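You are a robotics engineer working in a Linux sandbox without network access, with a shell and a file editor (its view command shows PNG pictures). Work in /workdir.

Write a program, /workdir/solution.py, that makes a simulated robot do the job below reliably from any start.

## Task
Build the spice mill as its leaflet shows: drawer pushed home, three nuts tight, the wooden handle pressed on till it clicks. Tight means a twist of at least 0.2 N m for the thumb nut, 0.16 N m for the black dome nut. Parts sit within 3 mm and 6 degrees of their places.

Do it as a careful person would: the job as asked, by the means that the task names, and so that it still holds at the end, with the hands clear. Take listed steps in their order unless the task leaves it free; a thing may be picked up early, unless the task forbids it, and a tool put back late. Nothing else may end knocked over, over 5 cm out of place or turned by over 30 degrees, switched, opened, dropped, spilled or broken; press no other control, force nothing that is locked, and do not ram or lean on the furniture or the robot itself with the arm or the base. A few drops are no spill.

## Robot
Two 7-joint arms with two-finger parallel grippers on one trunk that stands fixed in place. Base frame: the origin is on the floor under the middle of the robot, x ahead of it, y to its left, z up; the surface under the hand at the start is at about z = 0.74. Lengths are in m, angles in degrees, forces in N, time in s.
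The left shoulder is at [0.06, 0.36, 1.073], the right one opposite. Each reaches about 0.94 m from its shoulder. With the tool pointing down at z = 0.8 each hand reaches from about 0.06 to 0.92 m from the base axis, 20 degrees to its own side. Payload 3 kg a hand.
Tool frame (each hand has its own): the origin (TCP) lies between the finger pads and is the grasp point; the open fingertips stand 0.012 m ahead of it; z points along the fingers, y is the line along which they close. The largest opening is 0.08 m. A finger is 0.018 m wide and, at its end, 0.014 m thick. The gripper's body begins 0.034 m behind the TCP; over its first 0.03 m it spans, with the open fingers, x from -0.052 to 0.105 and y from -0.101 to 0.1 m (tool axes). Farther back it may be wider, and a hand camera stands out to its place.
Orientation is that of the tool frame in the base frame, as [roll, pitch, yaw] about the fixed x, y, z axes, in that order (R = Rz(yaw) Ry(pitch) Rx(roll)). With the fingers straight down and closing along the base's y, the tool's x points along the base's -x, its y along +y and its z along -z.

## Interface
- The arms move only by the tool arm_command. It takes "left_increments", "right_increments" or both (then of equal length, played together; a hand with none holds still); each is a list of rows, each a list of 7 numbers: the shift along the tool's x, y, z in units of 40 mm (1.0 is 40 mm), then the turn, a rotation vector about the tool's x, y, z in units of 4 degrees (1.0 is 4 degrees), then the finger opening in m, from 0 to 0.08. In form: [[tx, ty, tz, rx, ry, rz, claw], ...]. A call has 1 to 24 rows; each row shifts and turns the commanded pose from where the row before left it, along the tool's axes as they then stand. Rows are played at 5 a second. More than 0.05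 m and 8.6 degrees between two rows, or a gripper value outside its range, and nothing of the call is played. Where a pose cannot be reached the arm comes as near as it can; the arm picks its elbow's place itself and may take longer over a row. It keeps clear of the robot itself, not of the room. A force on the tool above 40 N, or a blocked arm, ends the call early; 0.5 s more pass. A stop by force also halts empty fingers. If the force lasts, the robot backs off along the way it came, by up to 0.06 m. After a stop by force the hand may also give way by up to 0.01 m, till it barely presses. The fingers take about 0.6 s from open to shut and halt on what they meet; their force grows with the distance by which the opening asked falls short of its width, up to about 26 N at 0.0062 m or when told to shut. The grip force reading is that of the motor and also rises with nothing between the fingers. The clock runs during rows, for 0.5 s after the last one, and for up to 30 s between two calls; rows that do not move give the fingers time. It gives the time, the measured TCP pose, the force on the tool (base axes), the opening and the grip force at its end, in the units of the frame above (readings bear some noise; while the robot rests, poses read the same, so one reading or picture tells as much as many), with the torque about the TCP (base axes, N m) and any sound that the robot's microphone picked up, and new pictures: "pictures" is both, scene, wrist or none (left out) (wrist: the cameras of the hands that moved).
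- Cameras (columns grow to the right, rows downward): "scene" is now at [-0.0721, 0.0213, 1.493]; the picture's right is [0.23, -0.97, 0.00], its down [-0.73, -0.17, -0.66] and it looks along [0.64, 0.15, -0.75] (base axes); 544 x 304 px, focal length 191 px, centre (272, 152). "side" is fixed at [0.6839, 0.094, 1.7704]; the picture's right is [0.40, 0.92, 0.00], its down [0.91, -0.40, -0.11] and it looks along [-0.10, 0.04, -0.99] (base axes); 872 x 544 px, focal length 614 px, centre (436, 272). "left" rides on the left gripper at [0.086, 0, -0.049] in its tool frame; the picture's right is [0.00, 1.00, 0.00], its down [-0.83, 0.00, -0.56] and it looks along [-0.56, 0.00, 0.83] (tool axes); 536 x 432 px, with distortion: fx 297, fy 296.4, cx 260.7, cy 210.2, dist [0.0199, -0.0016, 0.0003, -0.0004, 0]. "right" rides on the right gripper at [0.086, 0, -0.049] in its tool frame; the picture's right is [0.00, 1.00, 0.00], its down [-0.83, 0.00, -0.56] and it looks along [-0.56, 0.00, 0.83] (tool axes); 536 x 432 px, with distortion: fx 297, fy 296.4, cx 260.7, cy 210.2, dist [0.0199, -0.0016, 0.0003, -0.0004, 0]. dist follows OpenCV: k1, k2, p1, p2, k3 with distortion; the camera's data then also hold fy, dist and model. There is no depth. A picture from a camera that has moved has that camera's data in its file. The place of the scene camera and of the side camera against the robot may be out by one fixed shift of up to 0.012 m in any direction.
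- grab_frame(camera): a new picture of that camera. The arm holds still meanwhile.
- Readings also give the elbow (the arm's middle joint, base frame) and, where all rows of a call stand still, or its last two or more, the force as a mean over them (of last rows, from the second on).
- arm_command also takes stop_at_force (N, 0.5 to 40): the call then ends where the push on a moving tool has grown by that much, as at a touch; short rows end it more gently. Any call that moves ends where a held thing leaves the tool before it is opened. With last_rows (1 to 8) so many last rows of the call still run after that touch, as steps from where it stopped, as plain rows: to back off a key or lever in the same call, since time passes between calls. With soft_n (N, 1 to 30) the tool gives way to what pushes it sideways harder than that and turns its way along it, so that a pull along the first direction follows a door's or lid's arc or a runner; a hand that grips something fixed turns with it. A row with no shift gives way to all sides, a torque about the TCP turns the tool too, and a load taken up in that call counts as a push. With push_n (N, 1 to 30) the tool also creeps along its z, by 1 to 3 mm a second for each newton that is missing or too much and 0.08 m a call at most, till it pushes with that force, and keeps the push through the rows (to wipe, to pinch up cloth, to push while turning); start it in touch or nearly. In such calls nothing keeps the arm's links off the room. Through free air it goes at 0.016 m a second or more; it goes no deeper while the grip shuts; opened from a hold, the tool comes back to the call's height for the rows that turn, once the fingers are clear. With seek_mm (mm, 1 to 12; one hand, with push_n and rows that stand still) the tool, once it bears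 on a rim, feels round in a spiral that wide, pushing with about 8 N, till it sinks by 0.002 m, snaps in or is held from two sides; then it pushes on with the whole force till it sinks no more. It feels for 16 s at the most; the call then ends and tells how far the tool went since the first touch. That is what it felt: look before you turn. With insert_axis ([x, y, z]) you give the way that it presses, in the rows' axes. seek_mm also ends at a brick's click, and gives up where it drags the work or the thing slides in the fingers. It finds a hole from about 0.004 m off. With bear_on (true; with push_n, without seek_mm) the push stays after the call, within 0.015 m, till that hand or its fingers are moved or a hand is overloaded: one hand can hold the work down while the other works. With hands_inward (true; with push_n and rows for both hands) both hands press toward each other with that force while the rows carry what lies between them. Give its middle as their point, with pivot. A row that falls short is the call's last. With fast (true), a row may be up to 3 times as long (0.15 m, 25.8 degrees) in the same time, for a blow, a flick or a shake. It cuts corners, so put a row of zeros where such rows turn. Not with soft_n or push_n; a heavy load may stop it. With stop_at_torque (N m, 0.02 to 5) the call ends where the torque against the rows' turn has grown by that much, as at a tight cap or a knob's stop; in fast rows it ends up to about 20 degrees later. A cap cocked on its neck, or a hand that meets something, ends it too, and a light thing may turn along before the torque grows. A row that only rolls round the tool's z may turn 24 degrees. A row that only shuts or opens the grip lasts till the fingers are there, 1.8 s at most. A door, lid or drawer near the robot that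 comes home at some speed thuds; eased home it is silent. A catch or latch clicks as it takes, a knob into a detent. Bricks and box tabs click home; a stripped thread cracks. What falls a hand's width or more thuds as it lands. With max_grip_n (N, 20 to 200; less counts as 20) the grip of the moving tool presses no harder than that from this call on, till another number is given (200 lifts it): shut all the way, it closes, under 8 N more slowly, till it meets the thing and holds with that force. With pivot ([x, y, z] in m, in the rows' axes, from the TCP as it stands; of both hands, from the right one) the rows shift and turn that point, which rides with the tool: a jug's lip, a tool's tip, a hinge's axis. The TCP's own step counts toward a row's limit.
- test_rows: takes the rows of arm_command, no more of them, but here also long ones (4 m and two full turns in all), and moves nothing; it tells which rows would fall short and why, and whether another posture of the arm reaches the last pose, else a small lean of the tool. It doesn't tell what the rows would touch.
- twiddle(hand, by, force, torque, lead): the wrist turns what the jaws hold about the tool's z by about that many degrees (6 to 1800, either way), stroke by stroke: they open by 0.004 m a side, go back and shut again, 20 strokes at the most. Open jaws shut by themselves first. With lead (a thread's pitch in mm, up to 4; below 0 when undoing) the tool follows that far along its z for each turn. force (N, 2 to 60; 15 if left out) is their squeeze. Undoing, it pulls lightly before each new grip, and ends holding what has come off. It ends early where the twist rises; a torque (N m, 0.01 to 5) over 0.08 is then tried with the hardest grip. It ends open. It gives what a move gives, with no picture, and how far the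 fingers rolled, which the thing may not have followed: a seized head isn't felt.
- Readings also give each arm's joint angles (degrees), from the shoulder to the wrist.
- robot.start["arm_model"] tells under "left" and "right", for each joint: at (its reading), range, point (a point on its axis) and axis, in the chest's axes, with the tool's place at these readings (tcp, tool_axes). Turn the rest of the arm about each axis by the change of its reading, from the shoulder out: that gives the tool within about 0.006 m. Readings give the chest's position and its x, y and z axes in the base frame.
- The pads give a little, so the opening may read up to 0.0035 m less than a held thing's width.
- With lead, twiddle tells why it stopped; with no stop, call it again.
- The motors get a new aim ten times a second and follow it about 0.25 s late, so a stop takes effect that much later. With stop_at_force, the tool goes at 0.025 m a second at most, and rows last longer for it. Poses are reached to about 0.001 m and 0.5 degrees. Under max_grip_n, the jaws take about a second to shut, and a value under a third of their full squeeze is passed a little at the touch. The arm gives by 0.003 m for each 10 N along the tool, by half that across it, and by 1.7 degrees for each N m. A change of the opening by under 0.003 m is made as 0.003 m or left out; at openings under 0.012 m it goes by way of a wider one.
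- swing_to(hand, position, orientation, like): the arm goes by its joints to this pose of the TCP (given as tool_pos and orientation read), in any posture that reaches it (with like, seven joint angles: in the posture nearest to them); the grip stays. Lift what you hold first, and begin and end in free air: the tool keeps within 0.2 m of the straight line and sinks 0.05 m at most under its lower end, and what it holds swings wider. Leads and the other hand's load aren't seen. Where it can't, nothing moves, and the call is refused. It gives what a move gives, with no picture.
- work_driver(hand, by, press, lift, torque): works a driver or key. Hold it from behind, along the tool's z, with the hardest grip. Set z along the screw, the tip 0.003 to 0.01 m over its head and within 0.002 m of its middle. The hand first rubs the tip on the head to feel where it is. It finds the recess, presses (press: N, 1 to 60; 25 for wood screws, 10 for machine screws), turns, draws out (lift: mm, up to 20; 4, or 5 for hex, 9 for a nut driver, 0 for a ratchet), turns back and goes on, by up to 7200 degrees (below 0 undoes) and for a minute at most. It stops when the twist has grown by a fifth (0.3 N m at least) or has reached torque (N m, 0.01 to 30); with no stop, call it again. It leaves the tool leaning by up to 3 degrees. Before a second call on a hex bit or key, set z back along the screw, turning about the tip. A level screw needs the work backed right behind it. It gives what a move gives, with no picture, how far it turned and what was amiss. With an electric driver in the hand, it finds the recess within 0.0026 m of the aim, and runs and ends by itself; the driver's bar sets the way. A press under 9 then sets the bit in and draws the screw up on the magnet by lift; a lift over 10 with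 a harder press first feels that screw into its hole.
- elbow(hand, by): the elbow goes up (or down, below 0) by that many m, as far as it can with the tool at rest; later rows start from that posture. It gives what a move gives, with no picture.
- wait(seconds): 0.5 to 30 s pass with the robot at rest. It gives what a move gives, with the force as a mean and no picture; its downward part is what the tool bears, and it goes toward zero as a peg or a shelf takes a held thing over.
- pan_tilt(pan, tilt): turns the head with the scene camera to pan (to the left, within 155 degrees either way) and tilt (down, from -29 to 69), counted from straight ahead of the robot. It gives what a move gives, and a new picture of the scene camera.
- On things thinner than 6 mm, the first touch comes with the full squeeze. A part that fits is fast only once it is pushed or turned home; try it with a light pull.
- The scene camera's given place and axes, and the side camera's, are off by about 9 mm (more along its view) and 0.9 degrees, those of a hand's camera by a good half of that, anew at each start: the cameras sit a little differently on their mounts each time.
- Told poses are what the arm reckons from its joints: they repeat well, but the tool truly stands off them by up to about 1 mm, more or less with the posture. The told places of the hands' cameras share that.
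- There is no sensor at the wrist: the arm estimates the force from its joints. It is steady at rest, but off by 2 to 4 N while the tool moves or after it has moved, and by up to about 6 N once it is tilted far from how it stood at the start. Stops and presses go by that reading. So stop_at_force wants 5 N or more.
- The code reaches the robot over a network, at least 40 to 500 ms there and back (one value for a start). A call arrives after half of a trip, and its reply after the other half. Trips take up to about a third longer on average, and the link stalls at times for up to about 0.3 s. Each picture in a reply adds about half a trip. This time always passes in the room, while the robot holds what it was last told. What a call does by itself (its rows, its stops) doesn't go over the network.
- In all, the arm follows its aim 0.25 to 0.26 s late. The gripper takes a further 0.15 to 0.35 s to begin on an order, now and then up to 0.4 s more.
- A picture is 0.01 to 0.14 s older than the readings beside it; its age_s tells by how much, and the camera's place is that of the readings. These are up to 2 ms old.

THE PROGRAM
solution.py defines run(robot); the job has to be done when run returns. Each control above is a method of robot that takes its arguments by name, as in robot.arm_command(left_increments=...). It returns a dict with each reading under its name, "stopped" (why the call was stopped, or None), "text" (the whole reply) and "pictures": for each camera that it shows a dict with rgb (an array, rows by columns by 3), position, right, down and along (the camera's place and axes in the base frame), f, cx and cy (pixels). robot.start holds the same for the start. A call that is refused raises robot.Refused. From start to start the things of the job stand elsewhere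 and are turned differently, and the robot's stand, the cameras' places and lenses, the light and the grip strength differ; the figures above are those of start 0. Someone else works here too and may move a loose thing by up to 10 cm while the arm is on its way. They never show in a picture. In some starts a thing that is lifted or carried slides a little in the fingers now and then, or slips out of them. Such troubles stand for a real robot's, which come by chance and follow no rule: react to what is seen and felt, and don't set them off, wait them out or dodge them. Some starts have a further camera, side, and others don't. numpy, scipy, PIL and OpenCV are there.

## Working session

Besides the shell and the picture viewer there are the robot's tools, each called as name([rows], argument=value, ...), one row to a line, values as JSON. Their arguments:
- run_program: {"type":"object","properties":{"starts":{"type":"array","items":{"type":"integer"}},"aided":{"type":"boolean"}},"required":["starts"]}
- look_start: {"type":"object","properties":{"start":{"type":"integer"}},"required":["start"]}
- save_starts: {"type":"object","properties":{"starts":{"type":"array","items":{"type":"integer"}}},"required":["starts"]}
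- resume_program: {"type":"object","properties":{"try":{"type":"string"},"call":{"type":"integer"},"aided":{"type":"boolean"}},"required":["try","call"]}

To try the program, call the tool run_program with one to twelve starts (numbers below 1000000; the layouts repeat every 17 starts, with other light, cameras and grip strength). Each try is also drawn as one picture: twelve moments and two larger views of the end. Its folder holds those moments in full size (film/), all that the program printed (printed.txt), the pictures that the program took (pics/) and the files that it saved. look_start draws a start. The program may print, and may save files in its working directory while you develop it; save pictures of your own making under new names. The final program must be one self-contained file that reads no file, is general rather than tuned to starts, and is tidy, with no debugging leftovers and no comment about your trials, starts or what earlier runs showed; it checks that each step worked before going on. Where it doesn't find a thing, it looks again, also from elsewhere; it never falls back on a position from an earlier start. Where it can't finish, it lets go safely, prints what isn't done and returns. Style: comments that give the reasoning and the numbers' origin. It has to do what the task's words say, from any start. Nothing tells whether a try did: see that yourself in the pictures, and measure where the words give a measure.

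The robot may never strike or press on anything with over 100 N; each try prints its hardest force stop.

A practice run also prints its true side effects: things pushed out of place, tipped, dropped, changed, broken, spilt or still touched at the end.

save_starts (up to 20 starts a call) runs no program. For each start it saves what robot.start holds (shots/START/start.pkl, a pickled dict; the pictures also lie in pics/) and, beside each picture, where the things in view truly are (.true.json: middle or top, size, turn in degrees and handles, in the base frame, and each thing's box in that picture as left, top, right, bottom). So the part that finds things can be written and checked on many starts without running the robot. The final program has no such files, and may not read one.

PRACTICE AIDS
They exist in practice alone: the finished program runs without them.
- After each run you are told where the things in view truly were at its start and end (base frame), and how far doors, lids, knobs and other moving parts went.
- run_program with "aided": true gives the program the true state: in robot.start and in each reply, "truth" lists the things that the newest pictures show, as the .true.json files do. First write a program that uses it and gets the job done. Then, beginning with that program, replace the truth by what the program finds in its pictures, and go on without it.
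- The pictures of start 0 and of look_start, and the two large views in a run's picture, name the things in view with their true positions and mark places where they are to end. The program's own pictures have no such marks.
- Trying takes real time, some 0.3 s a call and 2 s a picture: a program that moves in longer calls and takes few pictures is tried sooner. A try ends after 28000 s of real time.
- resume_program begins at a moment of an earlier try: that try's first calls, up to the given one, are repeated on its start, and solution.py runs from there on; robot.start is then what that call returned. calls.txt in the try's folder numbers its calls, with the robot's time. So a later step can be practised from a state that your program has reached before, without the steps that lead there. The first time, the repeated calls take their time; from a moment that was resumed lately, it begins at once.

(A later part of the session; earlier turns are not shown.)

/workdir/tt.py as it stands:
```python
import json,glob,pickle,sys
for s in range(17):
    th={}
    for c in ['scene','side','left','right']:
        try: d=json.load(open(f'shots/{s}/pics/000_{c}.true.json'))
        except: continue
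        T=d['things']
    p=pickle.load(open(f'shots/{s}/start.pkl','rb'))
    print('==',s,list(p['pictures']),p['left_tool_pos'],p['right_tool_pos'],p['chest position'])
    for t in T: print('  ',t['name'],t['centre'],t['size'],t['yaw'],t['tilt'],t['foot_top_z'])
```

```bash
cd /workdir; python3 tt.py | tail -n +130 | sed -e 's/\[0\.[0-9]*, 0\.[0-9]*, 0\.[0-9]*\] \(-\?[0-9]*\.0\)/\1/' | cut -c1-130
```

```text
   thumb nut [0.701, 0.406, 0.747] -3.0 0 [0.74, 0.755]
   thumb nut [0.677, 0.466, 0.747] 36.0 0 [0.74, 0.755]
   black dome nut [0.846, -0.011, 0.751] -90.0 0 [0.74, 0.762]
   wooden crank handle [0.681, 0.002, 0.753] 81.0 78 [0.735, 0.77]
   spindle holder [0.605, 0.4, 0.749] -90.0 0 [0.74, 0.758]
   brass post [0.6, -0.269, 0.787] -90.0 0 [0.75, 0.823]
   brass post [0.6, -0.313, 0.787] -90.0 0 [0.75, 0.823]
== 8 ['scene', 'right', 'left', 'side'] [0.5728, 0.3071, 1.0225] [0.5002, -0.1334, 1.1085] [0.0, -0.0001, 1.073]
   mill case [0.601, 0.123, 0.802] -85.0 0 [0.74, 0.865]
   mill drawer [0.457, -0.146, 0.758] -130.0 0 [0.74, 0.776]
   grinding ring [0.58, -0.011, 0.751] 8.0 0 [0.74, 0.762]
   mill spindle [0.489, 0.146, 0.792] 105.0 0 [0.74, 0.845]
   copper hopper [0.612, 0.316, 0.76] -108.0 0 [0.74, 0.78]
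   bridge bar [0.597, -0.133, 0.758] -107.0 0 [0.754, 0.762]
   nylon washer [0.715, -0.139, 0.756] -107.0 0 [0.754, 0.758]
   steel collar [0.706, 0.325, 0.748] -3.0 0 [0.74, 0.756]
   red crank [0.733, 0.151, 0.751] 174.0 0 [0.74, 0.762]
   thumb nut [0.709, 0.125, 0.747] -122.0 0 [0.74, 0.755]
   thumb nut [0.747, 0.477, 0.747] 54.0 0 [0.74, 0.755]
   black dome nut [0.682, 0.005, 0.751] 150.0 0 [0.74, 0.762]
   wooden crank handle [0.495, -0.034, 0.753] -70.0 78 [0.735, 0.77]
   spindle holder [0.505, 0.35, 0.749] -90.0 0 [0.74, 0.758]
   brass post [0.5, -0.319, 0.787] -90.0 0 [0.75, 0.823]
   mill parts rest [0.649, -0.149, 0.747] -107.0 0 [0.74, 0.754]
== 9 ['scene', 'right', 'left', 'side'] [0.5068, 0.3925, 1.0246] [0.6551, -0.187, 1.027] [-0.0001, 0.0, 1.0729]
   mill case [0.617, 0.096, 0.802] -115.0 0 [0.74, 0.865]
   mill drawer [0.493, -0.158, 0.758] 73.0 0 [0.74, 0.776]
   grinding ring [0.398, -0.029, 0.751] 75.0 0 [0.74, 0.762]
   mill spindle [0.785, 0.284, 0.792] 130.0 0 [0.74, 0.845]
   copper hopper [0.618, 0.27, 0.76] 79.0 0 [0.74, 0.78]
   bridge bar [0.676, -0.172, 0.758] -62.0 0 [0.754, 0.762]
   nylon washer [0.763, -0.091, 0.756] -62.0 0 [0.754, 0.758]
   steel collar [0.569, 0.432, 0.748] 72.0 0 [0.74, 0.756]
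   red crank [0.769, -0.177, 0.755] -153.0 42 [0.737, 0.773]
   thumb nut [0.72, 0.371, 0.747] -34.0 0 [0.74, 0.755]
   thumb nut [0.802, 0.376, 0.747] -161.0 0 [0.74, 0.755]
   black dome nut [0.439, 0.192, 0.751] 148.0 0 [0.74, 0.762]
   wooden crank handle [0.772, 0.112, 0.753] 47.0 78 [0.735, 0.77]
   spindle holder [0.505, 0.35, 0.749] -90.0 0 [0.74, 0.758]
   mill parts rest [0.724, -0.146, 0.747] -62.0 0 [0.74, 0.754]
   brass post [0.5, -0.319, 0.787] -90.0 0 [0.75, 0.823]
== 10 ['scene', 'right', 'left', 'side'] [0.4423, 0.392, 1.0429] [0.4816, 0.0561, 1.028] [-0.0001, 0.0, 1.0731]
   mill case [0.577, 0.184, 0.802] -96.0 0 [0.74, 0.865]
   mill drawer [0.34, 0.087, 0.758] 112.0 0 [0.74, 0.776]
   grinding ring [0.71, 0.331, 0.751] 123.0 0 [0.74, 0.762]
   mill spindle [0.617, 0.504, 0.792] 145.0 0 [0.74, 0.845]
   copper hopper [0.592, 0.41, 0.76] -92.0 0 [0.74, 0.78]
   bridge bar [0.608, 0.002, 0.758] -106.0 0 [0.754, 0.762]
   nylon washer [0.726, 0.0, 0.756] -106.0 0 [0.754, 0.758]
   steel collar [0.679, 0.463, 0.748] -19.0 0 [0.74, 0.756]
   red crank [0.751, -0.017, 0.762] -117.0 39 [0.74, 0.783]
   thumb nut [0.694, 0.398, 0.747] 58.0 0 [0.74, 0.755]
   thumb nut [0.449, 0.221, 0.747] -169.0 0 [0.74, 0.755]
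   black dome nut [0.679, 0.163, 0.751] -123.0 0 [0.74, 0.762]
   wooden crank handle [0.486, 0.336, 0.753] -123.0 78 [0.735, 0.77]
   spindle holder [0.505, 0.45, 0.749] -90.0 0 [0.74, 0.758]
   mill parts rest [0.661, -0.013, 0.747] -106.0 0 [0.74, 0.754]
   brass post [0.5, -0.219, 0.787] -90.0 0 [0.75, 0.823]
== 11 ['scene', 'right', 'left', 'side'] [0.4941, 0.4559, 1.0675] [0.4849, 0.0149, 1.034] [-0.0, -0.0001, 1.0728]
   mill case [0.554, 0.232, 0.802] 20.0 0 [0.74, 0.865]
   mill drawer [0.518, 0.022, 0.758] -179.0 0 [0.74, 0.776]
   grinding ring [0.34, 0.211, 0.751] 80.0 0 [0.74, 0.762]
   mill spindle [0.534, 0.584, 0.792] 10.0 0 [0.74, 0.845]
   copper hopper [0.688, 0.41, 0.76] -73.0 0 [0.74, 0.78]
   bridge bar [0.648, -0.024, 0.758] -90.0 0 [0.754, 0.762]
   nylon washer [0.763, 0.006, 0.756] -90.0 0 [0.754, 0.758]
   steel collar [0.458, 0.377, 0.748] 43.0 0 [0.74, 0.756]
   red crank [0.717, 0.281, 0.751] -68.0 0 [0.74, 0.762]
   thumb nut [0.547, 0.524, 0.747] -165.0 0 [0.74, 0.755]
   thumb nut [0.834, 0.456, 0.747] 14.0 0 [0.74, 0.755]
   black dome nut [0.692, 0.553, 0.751] -170.0 0 [0.74, 0.762]
   wooden crank handle [0.601, 0.099, 0.753] -78.0 78 [0.735, 0.77]
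   spindle holder [0.505, 0.45, 0.749] -90.0 0 [0.74, 0.758]
   brass post [0.5, -0.219, 0.787] -90.0 0 [0.75, 0.823]
   mill parts rest [0.703, -0.024, 0.747] -90.0 0 [0.74, 0.754]
== 12 ['scene', 'right', 'left', 'side'] [0.5654, 0.3144, 1.0709] [0.4056, -0.0629, 1.1075] [0.0, 0.0001, 1.0731]
   mill case [0.488, 0.128, 0.802] 59.0 0 [0.74, 0.865]
   mill drawer [0.481, -0.207, 0.758] -115.0 0 [0.74, 0.776]
   grinding ring [0.48, 0.292, 0.751] 85.0 0 [0.74, 0.762]
   mill spindle [0.74, 0.174, 0.792] 45.0 0 [0.74, 0.845]
   copper hopper [0.721, 0.285, 0.76] -105.0 0 [0.74, 0.78]
   bridge bar [0.641, -0.165, 0.758] -75.0 0 [0.754, 0.762]
   nylon washer [0.745, -0.106, 0.756] -75.0 0 [0.754, 0.758]
   steel collar [0.423, 0.282, 0.748] -50.0 0 [0.74, 0.756]
   red crank [0.46, -0.061, 0.751] 167.0 0 [0.74, 0.762]
   thumb nut [0.812, 0.398, 0.747] 0.0 0 [0.74, 0.755]
   thumb nut [0.62, 0.095, 0.747] 10.0 0 [0.74, 0.755]
   black dome nut [0.606, 0.043, 0.751] 79.0 0 [0.74, 0.762]
   wooden crank handle [0.735, -0.038, 0.753] 176.0 78 [0.735, 0.77]
   spindle holder [0.555, 0.35, 0.749] -90.0 0 [0.74, 0.758]
   brass post [0.55, -0.319, 0.787] -90.0 0 [0.75, 0.823]
== 13 ['scene', 'right', 'left', 'side'] [0.5718, 0.3987, 1.0877] [0.5993, -0.104, 1.0351] [-0.0001, -0.0, 1.0731]
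   mill case [0.432, 0.025, 0.802] 89.0 0 [0.74, 0.865]
   mill drawer [0.461, 0.19, 0.758] -43.0 0 [0.74, 0.776]
   grinding ring [0.431, 0.361, 0.751] 80.0 0 [0.74, 0.762]
   mill spindle [0.759, 0.534, 0.792] 91.0 0 [0.74, 0.845]
   copper hopper [0.493, 0.504, 0.76] -52.0 0 [0.74, 0.78]
   bridge bar [0.621, -0.11, 0.758] -59.0 0 [0.754, 0.762]
   nylon washer [0.704, -0.024, 0.756] -59.0 0 [0.754, 0.758]
   steel collar [0.638, 0.44, 0.748] 142.0 0 [0.74, 0.756]
   red crank [0.772, 0.094, 0.751] -125.0 0 [0.74, 0.762]
   thumb nut [0.637, 0.182, 0.747] 180.0 0 [0.74, 0.755]
   thumb nut [0.715, 0.395, 0.747] 161.0 0 [0.74, 0.755]
   black dome nut [0.792, 0.215, 0.751] 71.0 0 [0.74, 0.762]
   wooden crank handle [0.677, 0.262, 0.753] -47.0 78 [0.735, 0.77]
   mill parts rest [0.668, -0.081, 0.747] -59.0 0 [0.74, 0.754]
   brass post [0.55, -0.269, 0.787] -90.0 0 [0.75, 0.823]
   brass post [0.55, -0.313, 0.787] -90.0 0 [0.75, 0.823]
== 14 ['scene', 'right', 'left', 'side'] [0.4166, 0.356, 1.1043] [0.5591, -0.1487, 1.0649] [0.0001, 0.0002, 1.0728]
   mill case [0.63, 0.177, 0.802] 0.0 0 [0.74, 0.865]
   mill drawer [0.358, -0.016, 0.758] 174.0 0 [0.74, 0.776]
   grinding ring [0.717, 0.477, 0.751] -167.0 0 [0.74, 0.762]
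   mill spindle [0.759, 0.163, 0.792] -27.0 0 [0.74, 0.845]
   copper hopper [0.656, 0.305, 0.76] -98.0 0 [0.74, 0.78]
   bridge bar [0.652, -0.143, 0.758] -91.0 0 [0.754, 0.762]
   nylon washer [0.768, -0.116, 0.756] -91.0 0 [0.754, 0.758]
   steel collar [0.642, 0.392, 0.748] 167.0 0 [0.74, 0.756]
   red crank [0.578, 0.024, 0.751] -103.0 0 [0.74, 0.762]
   thumb nut [0.552, 0.496, 0.747] 1.0 0 [0.74, 0.755]
   thumb nut [0.48, 0.459, 0.747] 144.0 0 [0.74, 0.755]
   black dome nut [0.512, 0.097, 0.751] -176.0 0 [0.74, 0.762]
   wooden crank handle [0.474, -0.093, 0.753] -164.0 78 [0.735, 0.77]
   brass post [0.5, -0.319, 0.787] -90.0 0 [0.75, 0.823]
   mill parts rest [0.707, -0.145, 0.747] -91.0 0 [0.74, 0.754]
   brass post [0.5, -0.363, 0.787] -90.0 0 [0.75, 0.823]
== 15 ['scene', 'right', 'left', 'side'] [0.5134, 0.3847, 1.0809] [0.5235, -0.0922, 1.0895] [-0.0001, 0.0001, 1.0728]
   mill case [0.464, 0.091, 0.802] -95.0 0 [0.74, 0.865]
   mill drawer [0.451, -0.132, 0.758] -158.0 0 [0.74, 0.776]
   grinding ring [0.577, 0.301, 0.751] 113.0 0 [0.74, 0.762]
   mill spindle [0.513, 0.43, 0.792] -72.0 0 [0.74, 0.845]
   copper hopper [0.629, 0.167, 0.76] 127.0 0 [0.74, 0.78]
   bridge bar [0.603, -0.08, 0.758] -66.0 0 [0.754, 0.762]
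   nylon washer [0.696, -0.006, 0.756] -66.0 0 [0.754, 0.758]
   steel collar [0.428, 0.27, 0.748] 100.0 0 [0.74, 0.756]
   red crank [0.788, 0.021, 0.761] -93.0 13 [0.739, 0.783]
   thumb nut [0.781, 0.06, 0.747] 108.0 0 [0.74, 0.755]
   thumb nut [0.667, 0.455, 0.747] 85.0 0 [0.74, 0.755]
   black dome nut [0.763, 0.388, 0.751] -156.0 0 [0.74, 0.762]
   wooden crank handle [0.764, 0.167, 0.753] -34.0 78 [0.735, 0.77]
   spindle holder [0.505, 0.35, 0.749] -90.0 0 [0.74, 0.758]
   mill parts rest [0.653, -0.058, 0.747] -66.0 0 [0.74, 0.754]
   brass post [0.5, -0.319, 0.787] -90.0 0 [0.75, 0.823]
== 16 ['scene', 'right', 'left', 'side'] [0.4396, 0.3639, 1.0982] [0.5158, -0.138, 1.1005] [-0.0001, 0.0001, 1.073]
   mill case [0.635, 0.225, 0.802] 96.0 0 [0.74, 0.865]
   mill drawer [0.475, -0.093, 0.758] -179.0 0 [0.74, 0.776]
   grinding ring [0.713, 0.024, 0.751] -176.0 0 [0.74, 0.762]
   mill spindle [0.438, 0.159, 0.792] 162.0 0 [0.74, 0.845]
   copper hopper [0.437, 0.035, 0.76] -90.0 0 [0.74, 0.78]
   bridge bar [0.668, -0.137, 0.758] -60.0 0 [0.754, 0.762]
   nylon washer [0.752, -0.053, 0.756] -60.0 0 [0.754, 0.758]
   steel collar [0.499, 0.153, 0.748] -101.0 0 [0.74, 0.756]
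   red crank [0.763, 0.194, 0.766] 76.0 0 [0.755, 0.777]
   thumb nut [0.75, 0.307, 0.747] -142.0 0 [0.74, 0.755]
   thumb nut [0.76, 0.178, 0.747] 108.0 0 [0.74, 0.755]
   black dome nut [0.668, 0.485, 0.751] 40.0 0 [0.74, 0.762]
   wooden crank handle [0.611, 0.056, 0.753] -100.0 78 [0.735, 0.77]
   spindle holder [0.505, 0.35, 0.749] -90.0 0 [0.74, 0.758]
   brass post [0.5, -0.319, 0.787] -90.0 0 [0.75, 0.823]
   brass post [0.5, -0.363, 0.787] -90.0 0 [0.75, 0.823]
```

View /workdir/pics/side_m0.png

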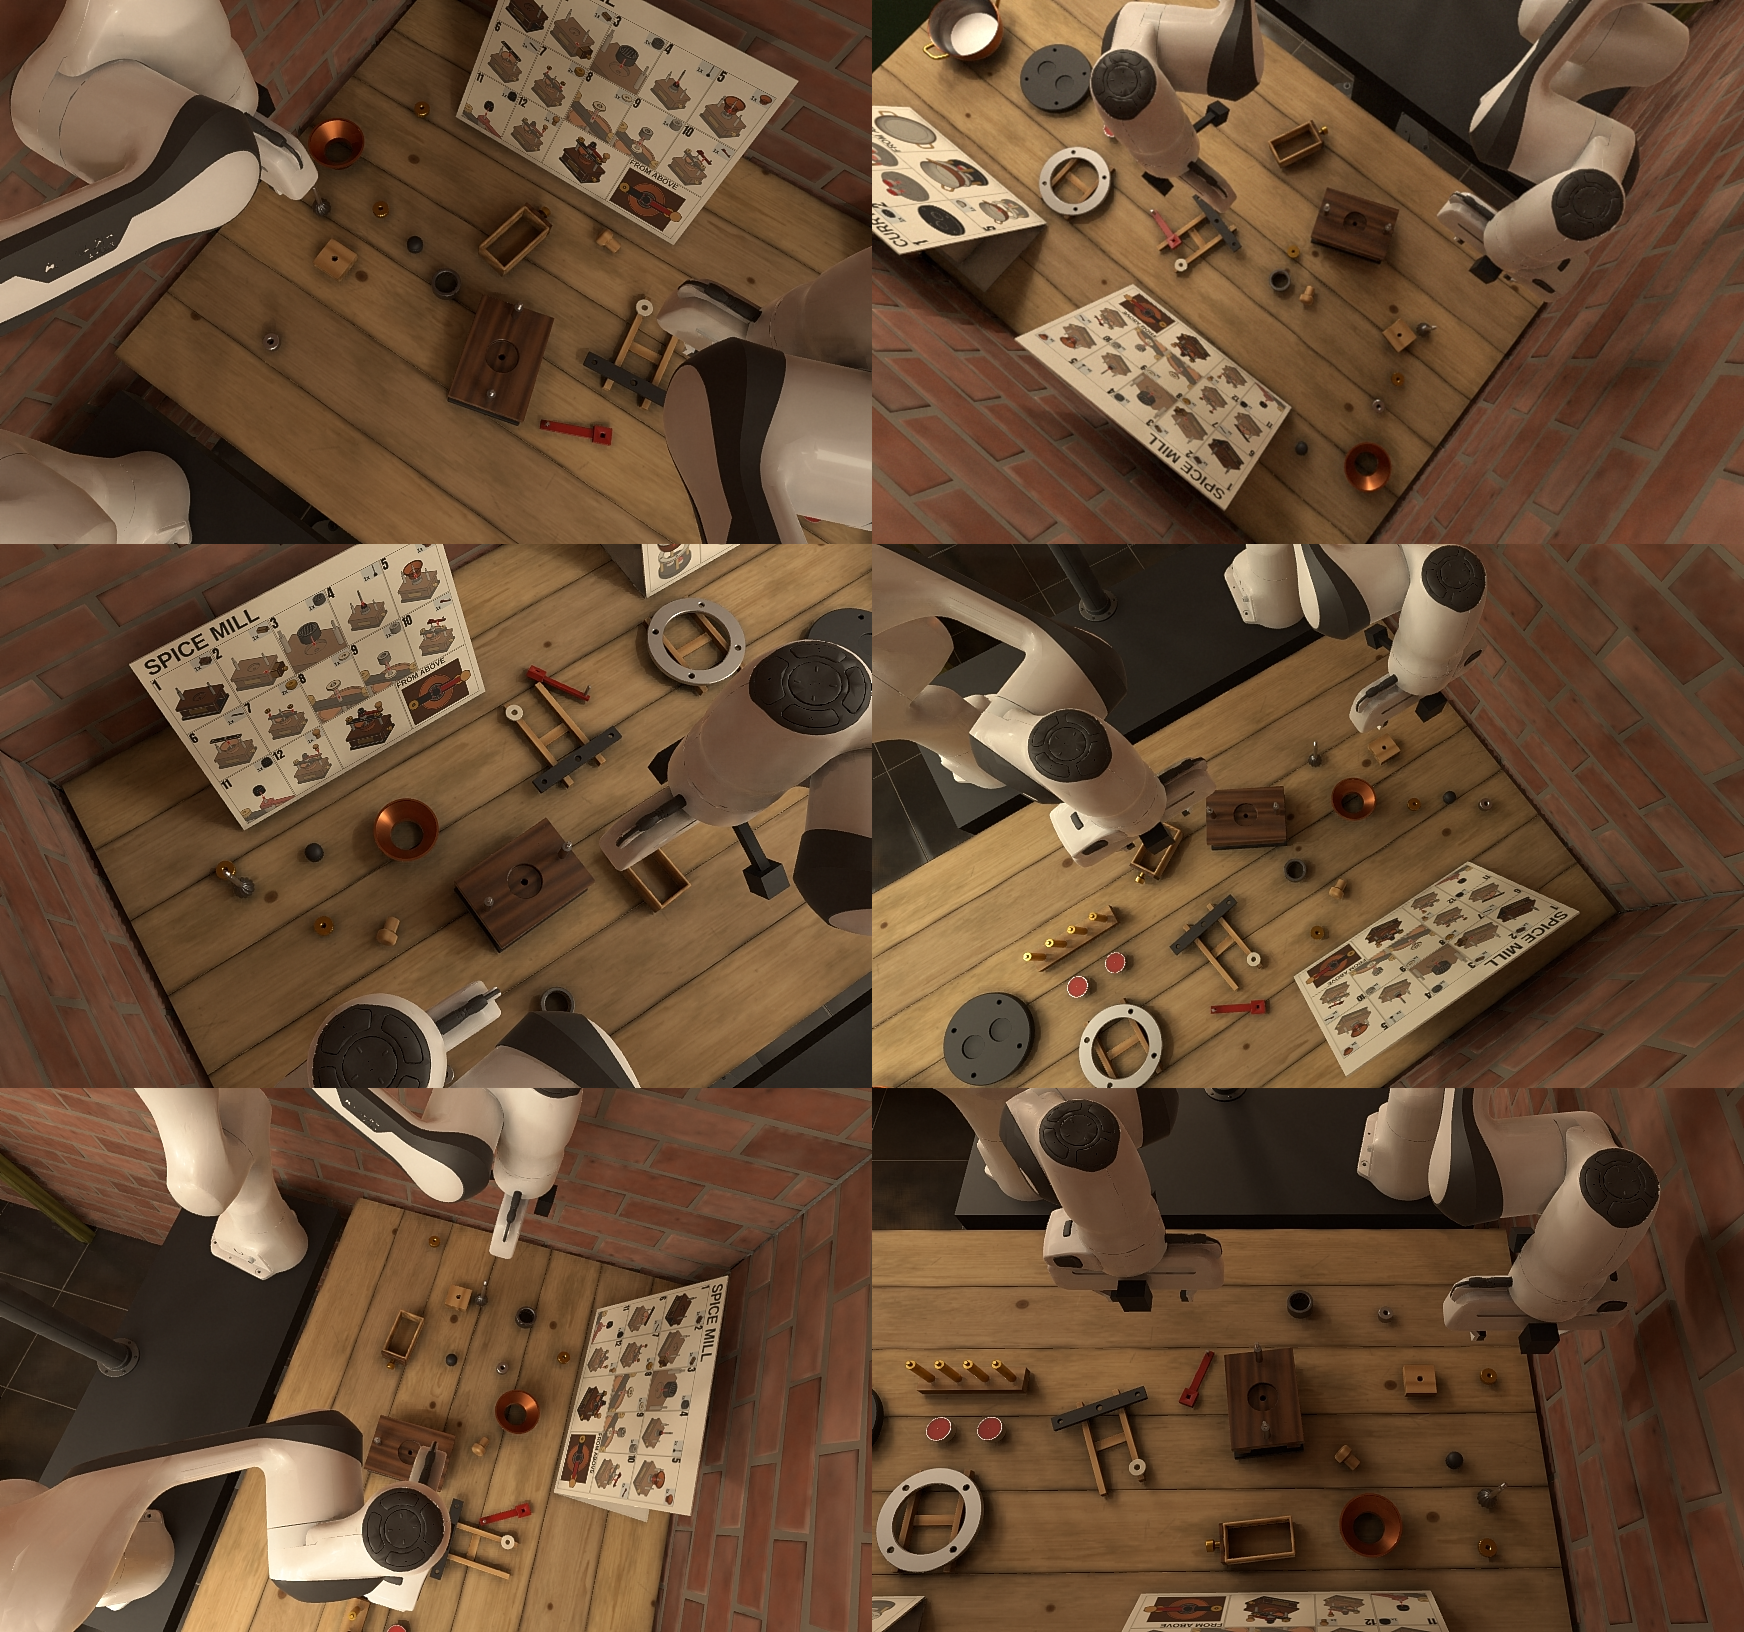

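```bash
mkdir -p /workdir/dev; cd /workdir; cat > dev/base0.py <<'E'
import numpy as np, cv2, pickle
from scipy.spatial.transform import Rotation as Rot

def rot(rpy): return Rot.from_euler('xyz', rpy, degrees=True).as_matrix()
def rpy_of(R): return Rot.from_matrix(R).as_euler('xyz', degrees=True)
def Rz(a): return Rot.from_euler('z', a, degrees=True).as_matrix()
def Ry(a): return Rot.from_euler('y', a, degrees=True).as_matrix()
def Rx(a): return Rot.from_euler('x', a, degrees=True).as_matrix()
DOWN = np.diag([-1., 1., -1.])

class Bot:
    def __init__(s, robot):
        s.r = robot; s.last = robot.start
        s.claw = {h: robot.start[h+'_gripper_width'] for h in ('left', 'right')}
        s.n = 0
    def pose(s, h): return np.array(s.last[h+'_tool_pos']), rot(s.last[h+'_orientation'])
    def rows(s, h, p, R, claw=None, step=0.045, ang=8):
        p0, R0 = s.pose(h)
        claw = s.claw[h] if claw is None else claw
        rv = Rot.from_matrix(R0.T @ R).as_rotvec()
        n = int(max(1, np.ceil(np.linalg.norm(p-p0)/step), np.ceil(np.degrees(np.linalg.norm(rv))/ang)))
        out = []
        for i in range(n):
            Ri = R0 @ Rot.from_rotvec(rv*i/n).as_matrix()
            out.append(list(Ri.T @ (p-p0)/n/0.04) + list(np.degrees(rv)/n/4) + [claw])
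        return out
    def move(s, h, p, R, claw=None, step=0.045, ang=8, **kw):
        rows = s.rows(h, np.array(p, float), R, claw, step, ang)
        if claw is not None: s.claw[h] = claw
        for i in range(0, len(rows), 24):
            s.last = s.r.arm_command(**{h+'_increments': rows[i:i+24]}, **kw)
            if s.last['stopped']: print('stopped', s.last['stopped']); break
        return s.last
    def shot(s, cam, name):
        r = s.r.grab_frame(camera=cam)
        pic = r['pictures'][cam]
        pickle.dump(dict(pic=pic, truth=r.get('truth'), last={k: v for k, v in s.last.items() if k != 'pictures'}), open(f'{name}.pkl', 'wb'))
        return pic
E
cat > dev/t1.py <<'E'
def run(robot):
    b = Bot(robot)
    print(robot.start.get('truth'))
    # camera upside down when x = -base x. look forward at the leaflet
    for i,(y,z) in enumerate([(0.28,0.90),(0.17,0.90),(0.06,0.90),(0.17,0.98)]):
        R = Ry(-32) @ DOWN
        r = b.move('left', [0.74 if i<3 else 0.68, y, z], R)
        print(r['text'])
        b.shot('left', f'leaf{i}')
E
cat dev/base0.py dev/t1.py > solution.py
```

```text
(no output)
```

look_start(start=3)

```text
t: 0.0
left_tool_pos: [0.4361, 0.3974, 1.0558]
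left_orientation: [180.0, 0.0, -180.0]
left_contact_force: [0.0, 0.0, 0.0]
left_ft_torque: [0.0, 0.0, 0.0]
left_gripper_width: 0.08
left_finger_force: 0.0
left_joint angles: [-6.6, -29.2, 0.9, 150.1, 0.5, 59.1, -6.1]
left_elbow: [-0.0211, 0.349, 1.3889]
right_tool_pos: [0.4839, 0.0365, 1.0693]
right_orientation: [-180.0, 0.0, 179.9]
right_contact_force: [0.0, 0.0, 0.0]
right_ft_torque: [0.0, 0.0, 0.0]
right_gripper_width: 0.08
right_finger_force: 0.2
right_joint angles: [37.6, 5.7, 5.6, 111.6, -0.6, 62.7, 43.6]
right_elbow: [0.1451, -0.2841, 1.3791]
chest position: [0.0001, -0.0001, 1.073]
chest axes: [[1.0, -0.0002, 0.0], [0.0002, 1.0, 0.0], [0.0, 0.0, 1.0]]
head pan, tilt: [9.6, 49.4]
pictures: runs/002_start3/pics/000_scene.png, runs/002_start3/pics/000_right.png, runs/002_start3/pics/000_left.png, runs/002_start3/pics/000_side.png
```

```bash
cd /workdir; cat > dev/u.py <<'E'
import numpy as np, pickle, cv2, json
def ray(pic,u,v):
    x=(u-pic['cx'])/pic['f']; y=(v-pic['cy'])/pic.get('fy',pic['f'])
    if 'dist' in pic:
        K=np.array([[pic['f'],0,pic['cx']],[0,pic['fy'],pic['cy']],[0,0,1]])
        x,y=cv2.undistortPoints(np.array([[[u,v]]],float),K,np.array(pic['dist'],float)).ravel()
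    return np.array(pic['right'])*x+np.array(pic['down'])*y+np.array(pic['along'])
def onz(pic,u,v,z):
    d=ray(pic,u,v); p=np.array(pic['position']); return p+d*(z-p[2])/d[2]
def start(s): return pickle.load(open(f'/workdir/shots/{s}/start.pkl','rb'))
E
cd dev; python3 -c "
from u import *
p=start(0)['pictures']['side']
for uv in [(373,471),(604,370),(762,440),(540,10),(200,150)]: print(onz(p,*uv,0.74))
print(onz(p,710,492,0.95))
p=start(0)['pictures']['scene']
for uv in [(258,66),(333,72)]: print(onz(p,*uv,0.95),onz(p,*uv,0.98))
"
```

```text
[ 0.83495177 -0.08418155  0.74      ]
[0.83898324 0.33017029 0.74      ]
[1.04519655 0.51846805 0.74      ]
[0.22312707 0.49723859 0.74      ]
[ 0.2196914  -0.14748965  0.74      ]
[1.00310313 0.34054618 0.95      ]
[1.06005317 0.37347299 0.95      ] [0.99750327 0.35401591 0.98      ]
[ 1.08580886 -0.08128544  0.95      ] [ 1.02183599 -0.07561774  0.98      ]
```

```bash
cd /workdir; cat > dev/t1.py <<'E'
def run(robot):
    b = Bot(robot)
    print(robot.start.get('truth'))
    b.move('right', [0.5,-0.35,1.05], DOWN)
    for i,(x,y,z,a) in enumerate([(0.74,0.20,0.98,-25),(0.83,0.24,0.95,-25),(0.83,0.12,0.95,-25),(0.83,0.02,0.95,-25),(0.81,0.02,0.90,-10),(0.82,0.12,0.91,-10),(0.81,0.25,0.90,-10)]):
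        R = Ry(a) @ DOWN
        r = b.move('left', [x, y, z], R)
        if i==0: print(r['text']); print({k:v for k,v in r.items() if k not in('text','pictures','truth')})
        b.shot('left', f'leaf{i}')
E
cat dev/base0.py dev/t1.py > solution.py
```

```text
(no output)
```

run_program(starts=[0], aided=true)

```text
start 0: the program ran to its end; ended at 16 s after 15 calls; force stops 0; side effects: none; picture: runs/003_start0/film.png
truly, at the start (base frame, m): mill case middle [0.585, 0.084, 0.802], turned -80.0 degrees; mill drawer middle [0.514, -0.1, 0.758], turned 93.0 degrees; grinding ring middle [0.689, 0.303, 0.751], turned -73.0 degrees; mill spindle middle [0.728, 0.156, 0.792], turned 79.0 degrees; copper hopper middle [0.43, 0.184, 0.76], turned 43.0 degrees; bridge bar middle [0.641, -0.142, 0.758], turned -91.0 degrees; nylon washer middle [0.757, -0.115, 0.756], turned -91.0 degrees; steel collar middle [0.751, 0.425, 0.748], turned -64.0 degrees; red crank middle [0.777, -0.14, 0.762], turned -122.0 degrees; thumb nut middle [0.577, 0.236, 0.747], turned 72.0 degrees; thumb nut middle [0.47, 0.429, 0.747], turned -26.0 degrees; black dome nut middle [0.659, 0.378, 0.751], turned -41.0 degrees; wooden crank handle middle [0.717, 0.056, 0.753], turned 128.0 degrees; brass post middle [0.5, -0.319, 0.787], turned -90.0 degrees; mill parts rest middle [0.696, -0.143, 0.747], turned -91.0 degrees; spindle holder middle [0.505, 0.35, 0.749], turned -90.0 degrees
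truly, at the end (base frame, m): mill case middle [0.585, 0.084, 0.802], turned -80.0 degrees; mill drawer middle [0.514, -0.1, 0.758], turned 93.0 degrees; grinding ring middle [0.689, 0.303, 0.751], turned -73.0 degrees; mill spindle middle [0.728, 0.156, 0.792], turned 79.0 degrees; copper hopper middle [0.43, 0.184, 0.76], turned 43.0 degrees; bridge bar middle [0.641, -0.142, 0.758], turned -91.0 degrees; nylon washer middle [0.757, -0.115, 0.756], turned -91.0 degrees; steel collar middle [0.751, 0.425, 0.748], turned -64.0 degrees; red crank middle [0.777, -0.14, 0.762], turned -122.0 degrees; thumb nut middle [0.577, 0.236, 0.747], turned 72.0 degrees; thumb nut middle [0.47, 0.429, 0.747], turned -26.0 degrees; black dome nut middle [0.659, 0.378, 0.751], turned -41.0 degrees; wooden crank handle middle [0.717, 0.056, 0.753], turned 128.0 degrees; spice mill leaflet middle [0.929, 0.13, 0.873], turned -90.0 degrees; brass post middle [0.5, -0.363, 0.787], turned -90.0 degrees; brass post middle [0.5, -0.319, 0.787], turned -90.0 degrees
26.0, 'tilt': 0, 'foot_top_z': [0.74, 0.755]}, {'name': 'black dome nut', 'centre': [0.659, 0.378, 0.751], 'size': [0.026, 0.026, 0.022], 'yaw': -41.0, 'tilt': 0, 'foot_top_z': [0.74, 0.762]}, {'name': 'wooden crank handle', 'centre': [0.717, 0.056, 0.753], 'size': [0.028, 0.028, 0.036], 'yaw': 128.0, 'tilt': 78, 'foot_top_z': [0.735, 0.77]}, {'name': 'brass post', 'centre': [0.5, -0.319, 0.787], 'size': [0.014, 0.014, 0.073], 'yaw': -90.0, 'tilt': 0, 'foot_top_z': [0.75, 0.823]}, {'name': 'mill parts rest', 'centre': [0.696, -0.143, 0.747], 'size': [0.07, 0.16, 0.014], 'yaw': -91.0, 'tilt': 0, 'foot_top_z': [0.74, 0.754]}, {'name': 'spindle holder', 'centre': [0.505, 0.35, 0.749], 'size': [0.05, 0.05, 0.018], 'yaw': -90.0, 'tilt':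 0, 'foot_top_z': [0.74, 0.758]}]
t: 4.6
left_tool_pos: [0.7403, 0.1998, 0.981]
left_orientation: [179.7, 24.9, 179.9]
left_contact_force: [0.4, -1.8, 0.3]
left_ft_torque: [0.03, 0.16, 0.04]
left_gripper_width: 0.08
left_finger_force: 0.1
left_joint angles: [7.7, 22.5, 5.9, 109.8, -19.0, 24.6, 28.3]
left_elbow: [0.2538, 0.3249, 1.3331]
right_tool_pos: [0.5008, -0.35, 1.0501]
right_orientation: [180.0, 0.1, 180.0]
right_contact_force: [-0.9, 0.0, 0.9]
right_ft_torque: [0.15, -0.06, -0.04]
right_gripper_width: 0.08
right_finger_force: 0.0
right_joint angles: [5.2, -17.0, -3.7, 140.3, -1.3, 56.6, 2.3]
right_elbow: [0.0468, -0.3671, 1.399]
left joints allow a turn about the tool's z of: [260.0, -140.0]
chest position: [-0.0002, 0.0001, 1.073]
chest axes: [[1.0, 0.0, 0.0001], [0.0, 1.0, 0.0001], [-0.0001, -0.0001, 1.0]]
head pan, tilt: [13.1, 48.9]
{'stopped': None, 't': 4.6, 'left_tool_pos': [0.7403, 0.1998, 0.981], 'left_orientation': [179.7, 24.9, 179.9], 'left_contact_force': [0.4, -1.8, 0.3], 'left_ft_torque': [0.03, 0.16, 0.04], 'left_gripper_width': 0.08, 'left_finger_force': 0.1, 'left_joint angles': [7.7, 22.5, 5.9, 109.8, -19.0, 24.6, 28.3], 'left_elbow': [0.2538, 0.3249, 1.3331], 'right_tool_pos': [0.5008, -0.35, 1.0501], 'right_orientation': [180.0, 0.1, 180.0], 'right_contact_force': [-0.9, 0.0, 0.9], 'right_ft_torque': [0.15, -0.06, -0.04], 'right_gripper_width': 0.08, 'right_finger_force': 0.0, 'right_joint angles': [5.2, -17.0, -3.7, 140.3, -1.3, 56.6, 2.3], 'right_elbow': [0.0468, -0.3671, 1.399], "left joints allow a turn about the tool's z of": [260.0, -140.0], 'chest position': [-0.0002, 0.0001, 1.073], 'chest axes': [[1.0, 0.0, 0.0001], [0.0, 1.0, 0.0001], [-0.0001, -0.0001, 1.0]], 'head pan, tilt': [13.1, 48.9]}
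```

```bash
cd /workdir; ls runs/003_start0 runs/003_start0/pics; cat runs/003_start0/calls.txt | cut -c1-200; python3 -c "
from PIL import Image
import pickle
M=Image.new('RGB',(536*3,432*2))
for i in range(6):
    d=pickle.load(open(f'runs/003_start0/leaf{i+1}.pkl','rb'))
    M.paste(Image.fromarray(d['pic']['rgb']).rotate(180),((i%3)*536,(i//3)*432))
M.save('pics/leaf.png')
"
```

```text
runs/003_start0:
calls.txt
film
film.png
leaf0.pkl
leaf1.pkl
leaf2.pkl
leaf3.pkl
leaf4.pkl
leaf5.pkl
leaf6.pkl
pics
printed.txt
solution.py

runs/003_start0/pics:
000_left.json
000_left.png
000_right.json
000_right.png
000_scene.json
000_scene.png
000_side.json
000_side.png
003_left.json
003_left.png
006_left.json
006_left.png
008_left.json
008_left.png
010_left.json
010_left.png
013_left.json
013_left.png
015_left.json
015_left.png
017_left.json
017_left.png
1 2.4 s arm_command
2 4.6 s arm_command
3 4.8 s grab_frame
4 6.3 s arm_command
5 6.6 s grab_frame
6 8.1 s arm_command
7 8.4 s grab_frame
8 10.1 s arm_command
9 10.4 s grab_frame
10 11.7 s arm_command
11 12.0 s grab_frame
12 13.5 s arm_command
13 13.8 s grab_frame
14 15.2 s arm_command
15 15.5 s grab_frame
```

View /workdir/pics/leaf.png

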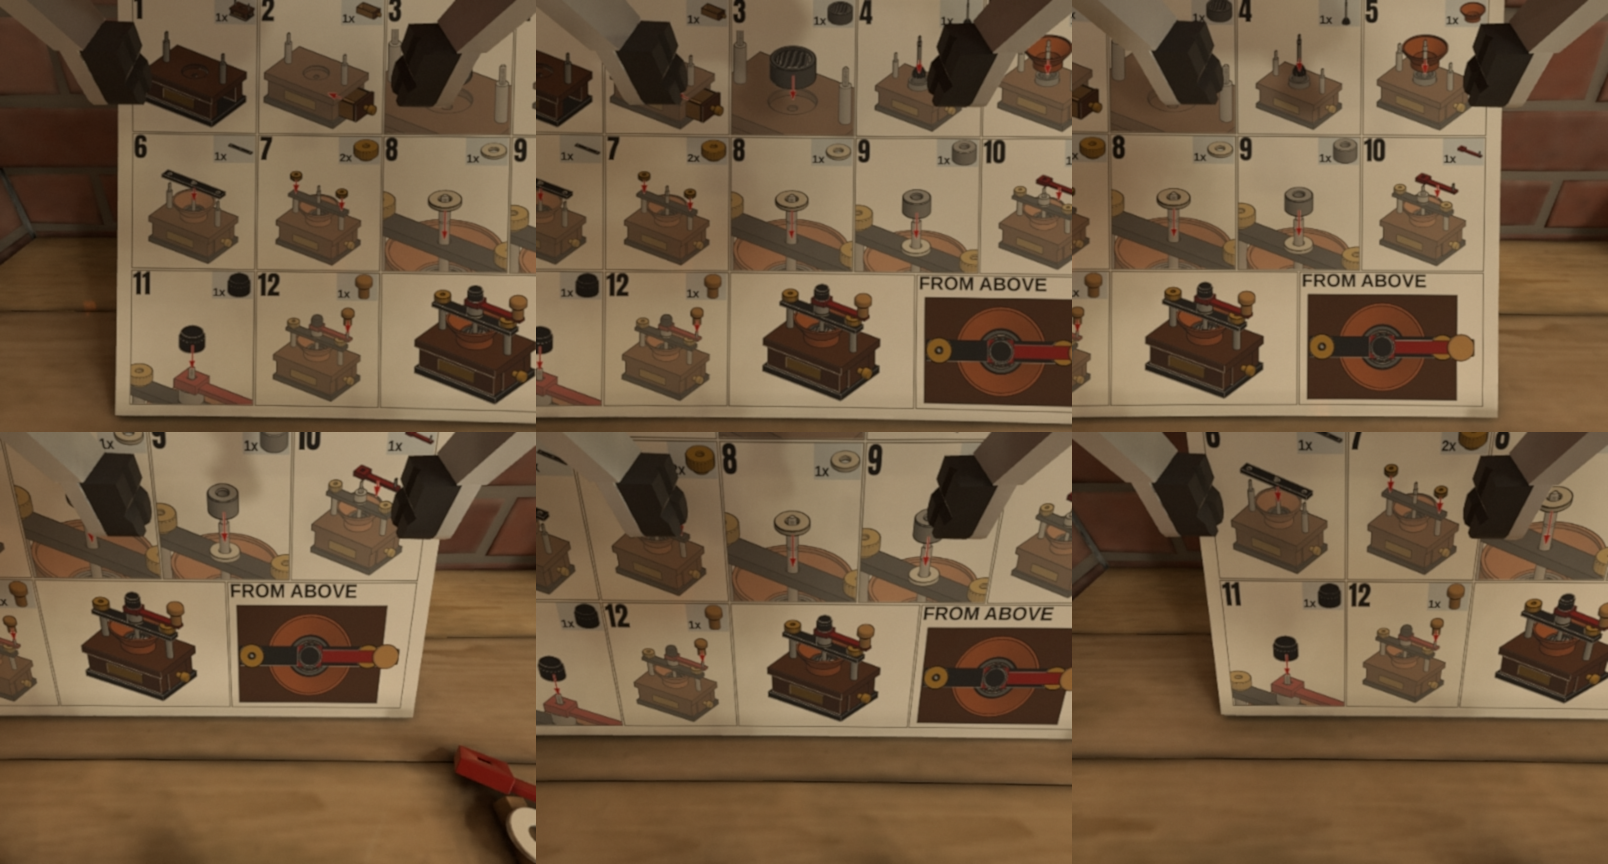

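```bash
cd /workdir
python3 -c "
from PIL import Image
import pickle
M=Image.new('RGB',(1600,1000))
def g(i): return Image.fromarray(pickle.load(open(f'runs/003_start0/leaf{i}.pkl','rb'))['pic']['rgb']).rotate(180)
M.paste(g(4).crop((60,10,420,280)).resize((1080,810),Image.BICUBIC),(0,0))
M.paste(g(1).crop((255,0,385,135)).resize((520,540),Image.BICUBIC),(1080,0))
M.paste(g(2).crop((190,0,450,135)).resize((520*2,540),Image.BICUBIC).crop((0,40,520,500)),(1080,540))
M.point(lambda v:min(255,int(v*1.4))).save('pics/leaf2.png')
"
```

```text
(no output)
```

View /workdir/pics/leaf2.png

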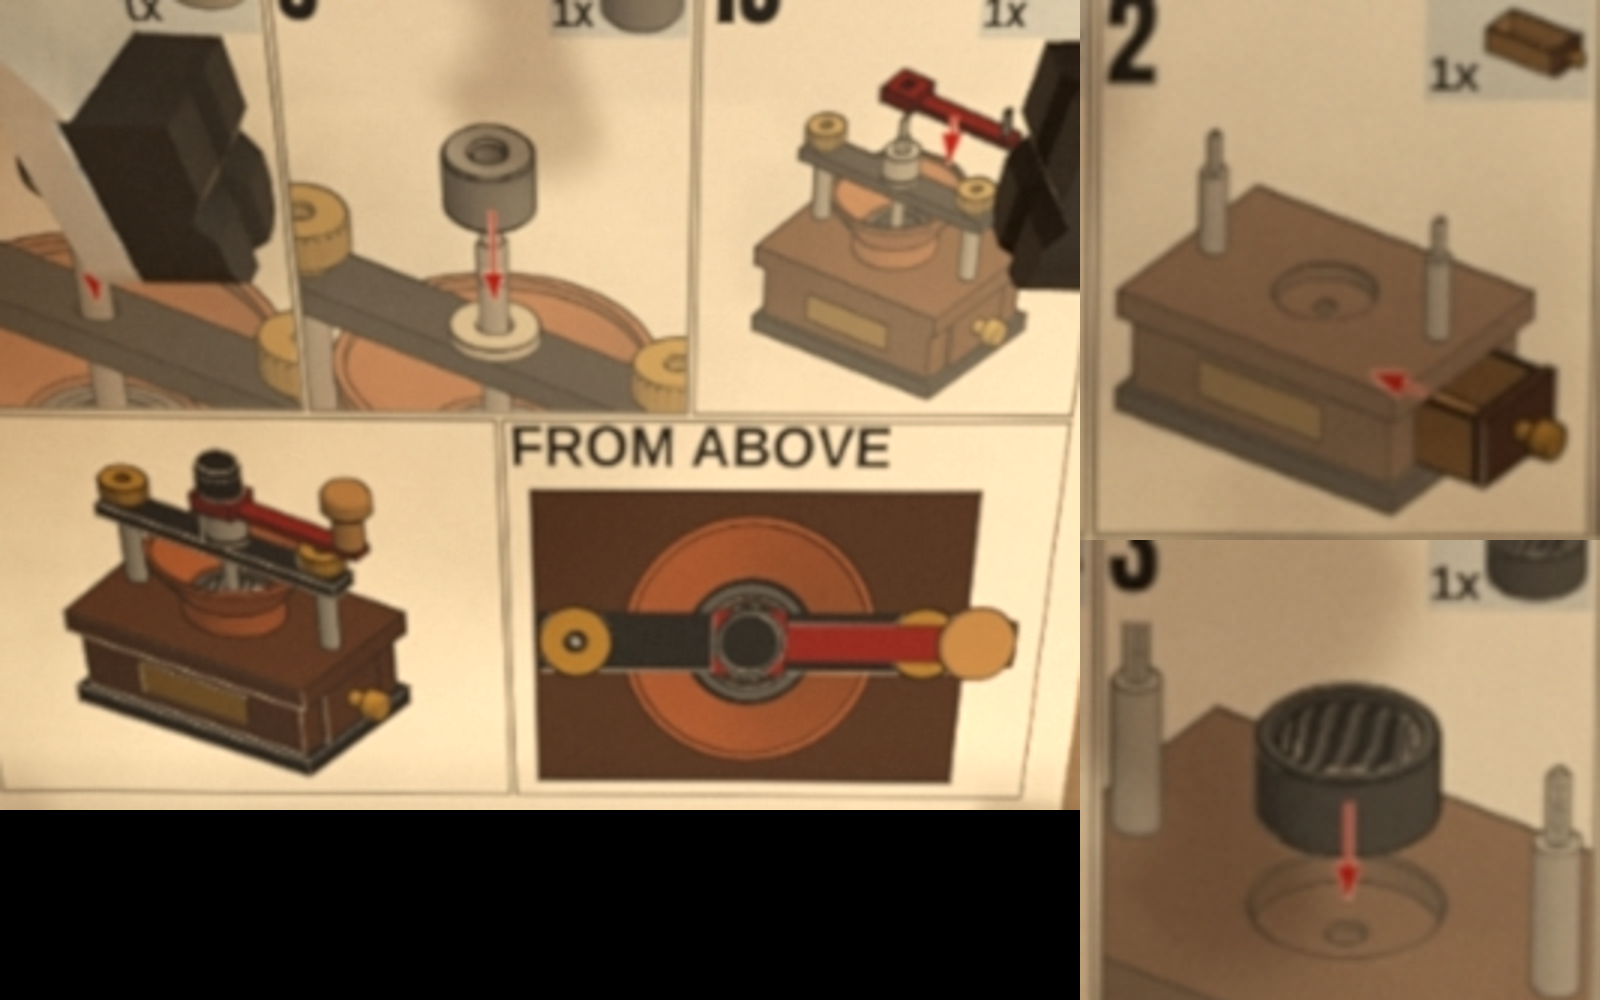

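```bash
cd /workdir; cat >> dev/base0.py <<'E'
CAM_T = np.array([0.086, 0, -0.049])
def view_pose(target, dist, zen, az):
    """camera looks at target from dist, zen degrees off vertical, heading az"""
    R = Rz(az) @ Ry(-(zen-34.1)) @ DOWN
    along = R @ np.array([-0.5605, 0, 0.828])
    return np.array(target) - along*dist - R @ CAM_T, R
def thing(robot, name, k=0):
    return [t for t in robot.start['truth'] if t['name'] == name][k]
E
cat > dev/t1.py <<'E'
def run(robot):
    b = Bot(robot)
    b.move('right', [0.45,-0.45,1.05], DOWN)
    def go(h, name, tgt, dist, zen, az):
        p, R = view_pose(tgt, dist, zen, az)
        p0, R0 = b.pose(h)
        if np.linalg.norm(p[:2]-p0[:2]) > 0.02:
            b.move(h, [p0[0], p0[1], max(p0[2], 0.93)], R0)
            b.move(h, [p[0], p[1], max(p[2], 0.93)], R)
        r = b.move(h, p, R, stop_at_force=10) if False else b.move(h, p, R)
        print(name, np.round(p,3), r[h+'_tool_pos'], r['stopped'])
        b.shot(h, name)
    c = lambda n,k=0: np.array(thing(robot, n,k)['centre'])
    go('left','sp_side', c('mill spindle'), 0.13, 75, 0)
    go('left','sp_top', c('mill spindle')+[0,0,0.05], 0.115, 0, 0)
    go('left','sp_45', c('mill spindle')+[0,0,0.04], 0.09, 55, 0)
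    go('left','hop_side', c('copper hopper'), 0.13, 65, -45)
    go('left','hop_top', c('copper hopper'), 0.15, 0, 0)
    go('left','tn_top', c('thumb nut'), 0.115, 0, 0)
    go('left','tn_side', c('thumb nut'), 0.10, 55, 0)
    go('left','dn_top', c('black dome nut'), 0.115, 0, 0)
    go('left','dn_side', c('black dome nut'), 0.10, 55, 0)
    go('left','ring_top', c('grinding ring'), 0.115, 0, 0)
    go('left','ring_side', c('grinding ring'), 0.10, 55, -70)
    go('left','hd_top', c('wooden crank handle'), 0.115, 0, 0)
    go('left','hd_side', c('wooden crank handle'), 0.10, 55, -30)
    go('left','hd_side2', c('wooden crank handle'), 0.10, 50, -150)
    go('left','case_top', c('mill case'), 0.22, 0, 0)
    go('left','case_side', c('mill case'), 0.19, 65, -30)
    go('left','case_end', c('mill case'), 0.2, 65, -120)
    b.move('left', [0.45,0.3,1.05], DOWN)
    go('right','case_end2', c('mill case'), 0.2, 65, 60)
    go('right','dr_top', c('mill drawer'), 0.15, 0, 0)
    go('right','dr_side', c('mill drawer'), 0.13, 55, 30)
    go('right','bar_top', c('bridge bar'), 0.15, 0, 0)
    go('right','bar_side', c('bridge bar'), 0.12, 55, 0)
    go('right','wa_top', c('nylon washer'), 0.115, 0, 0)
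    go('right','wa_side', c('nylon washer'), 0.10, 55, 60)
    go('right','cr_top', c('red crank'), 0.12, 0, 0)
    go('right','cr_side', c('red crank'), 0.10, 55, -30)
E
cat dev/base0.py dev/t1.py > solution.py
```

```text
(no output)
```

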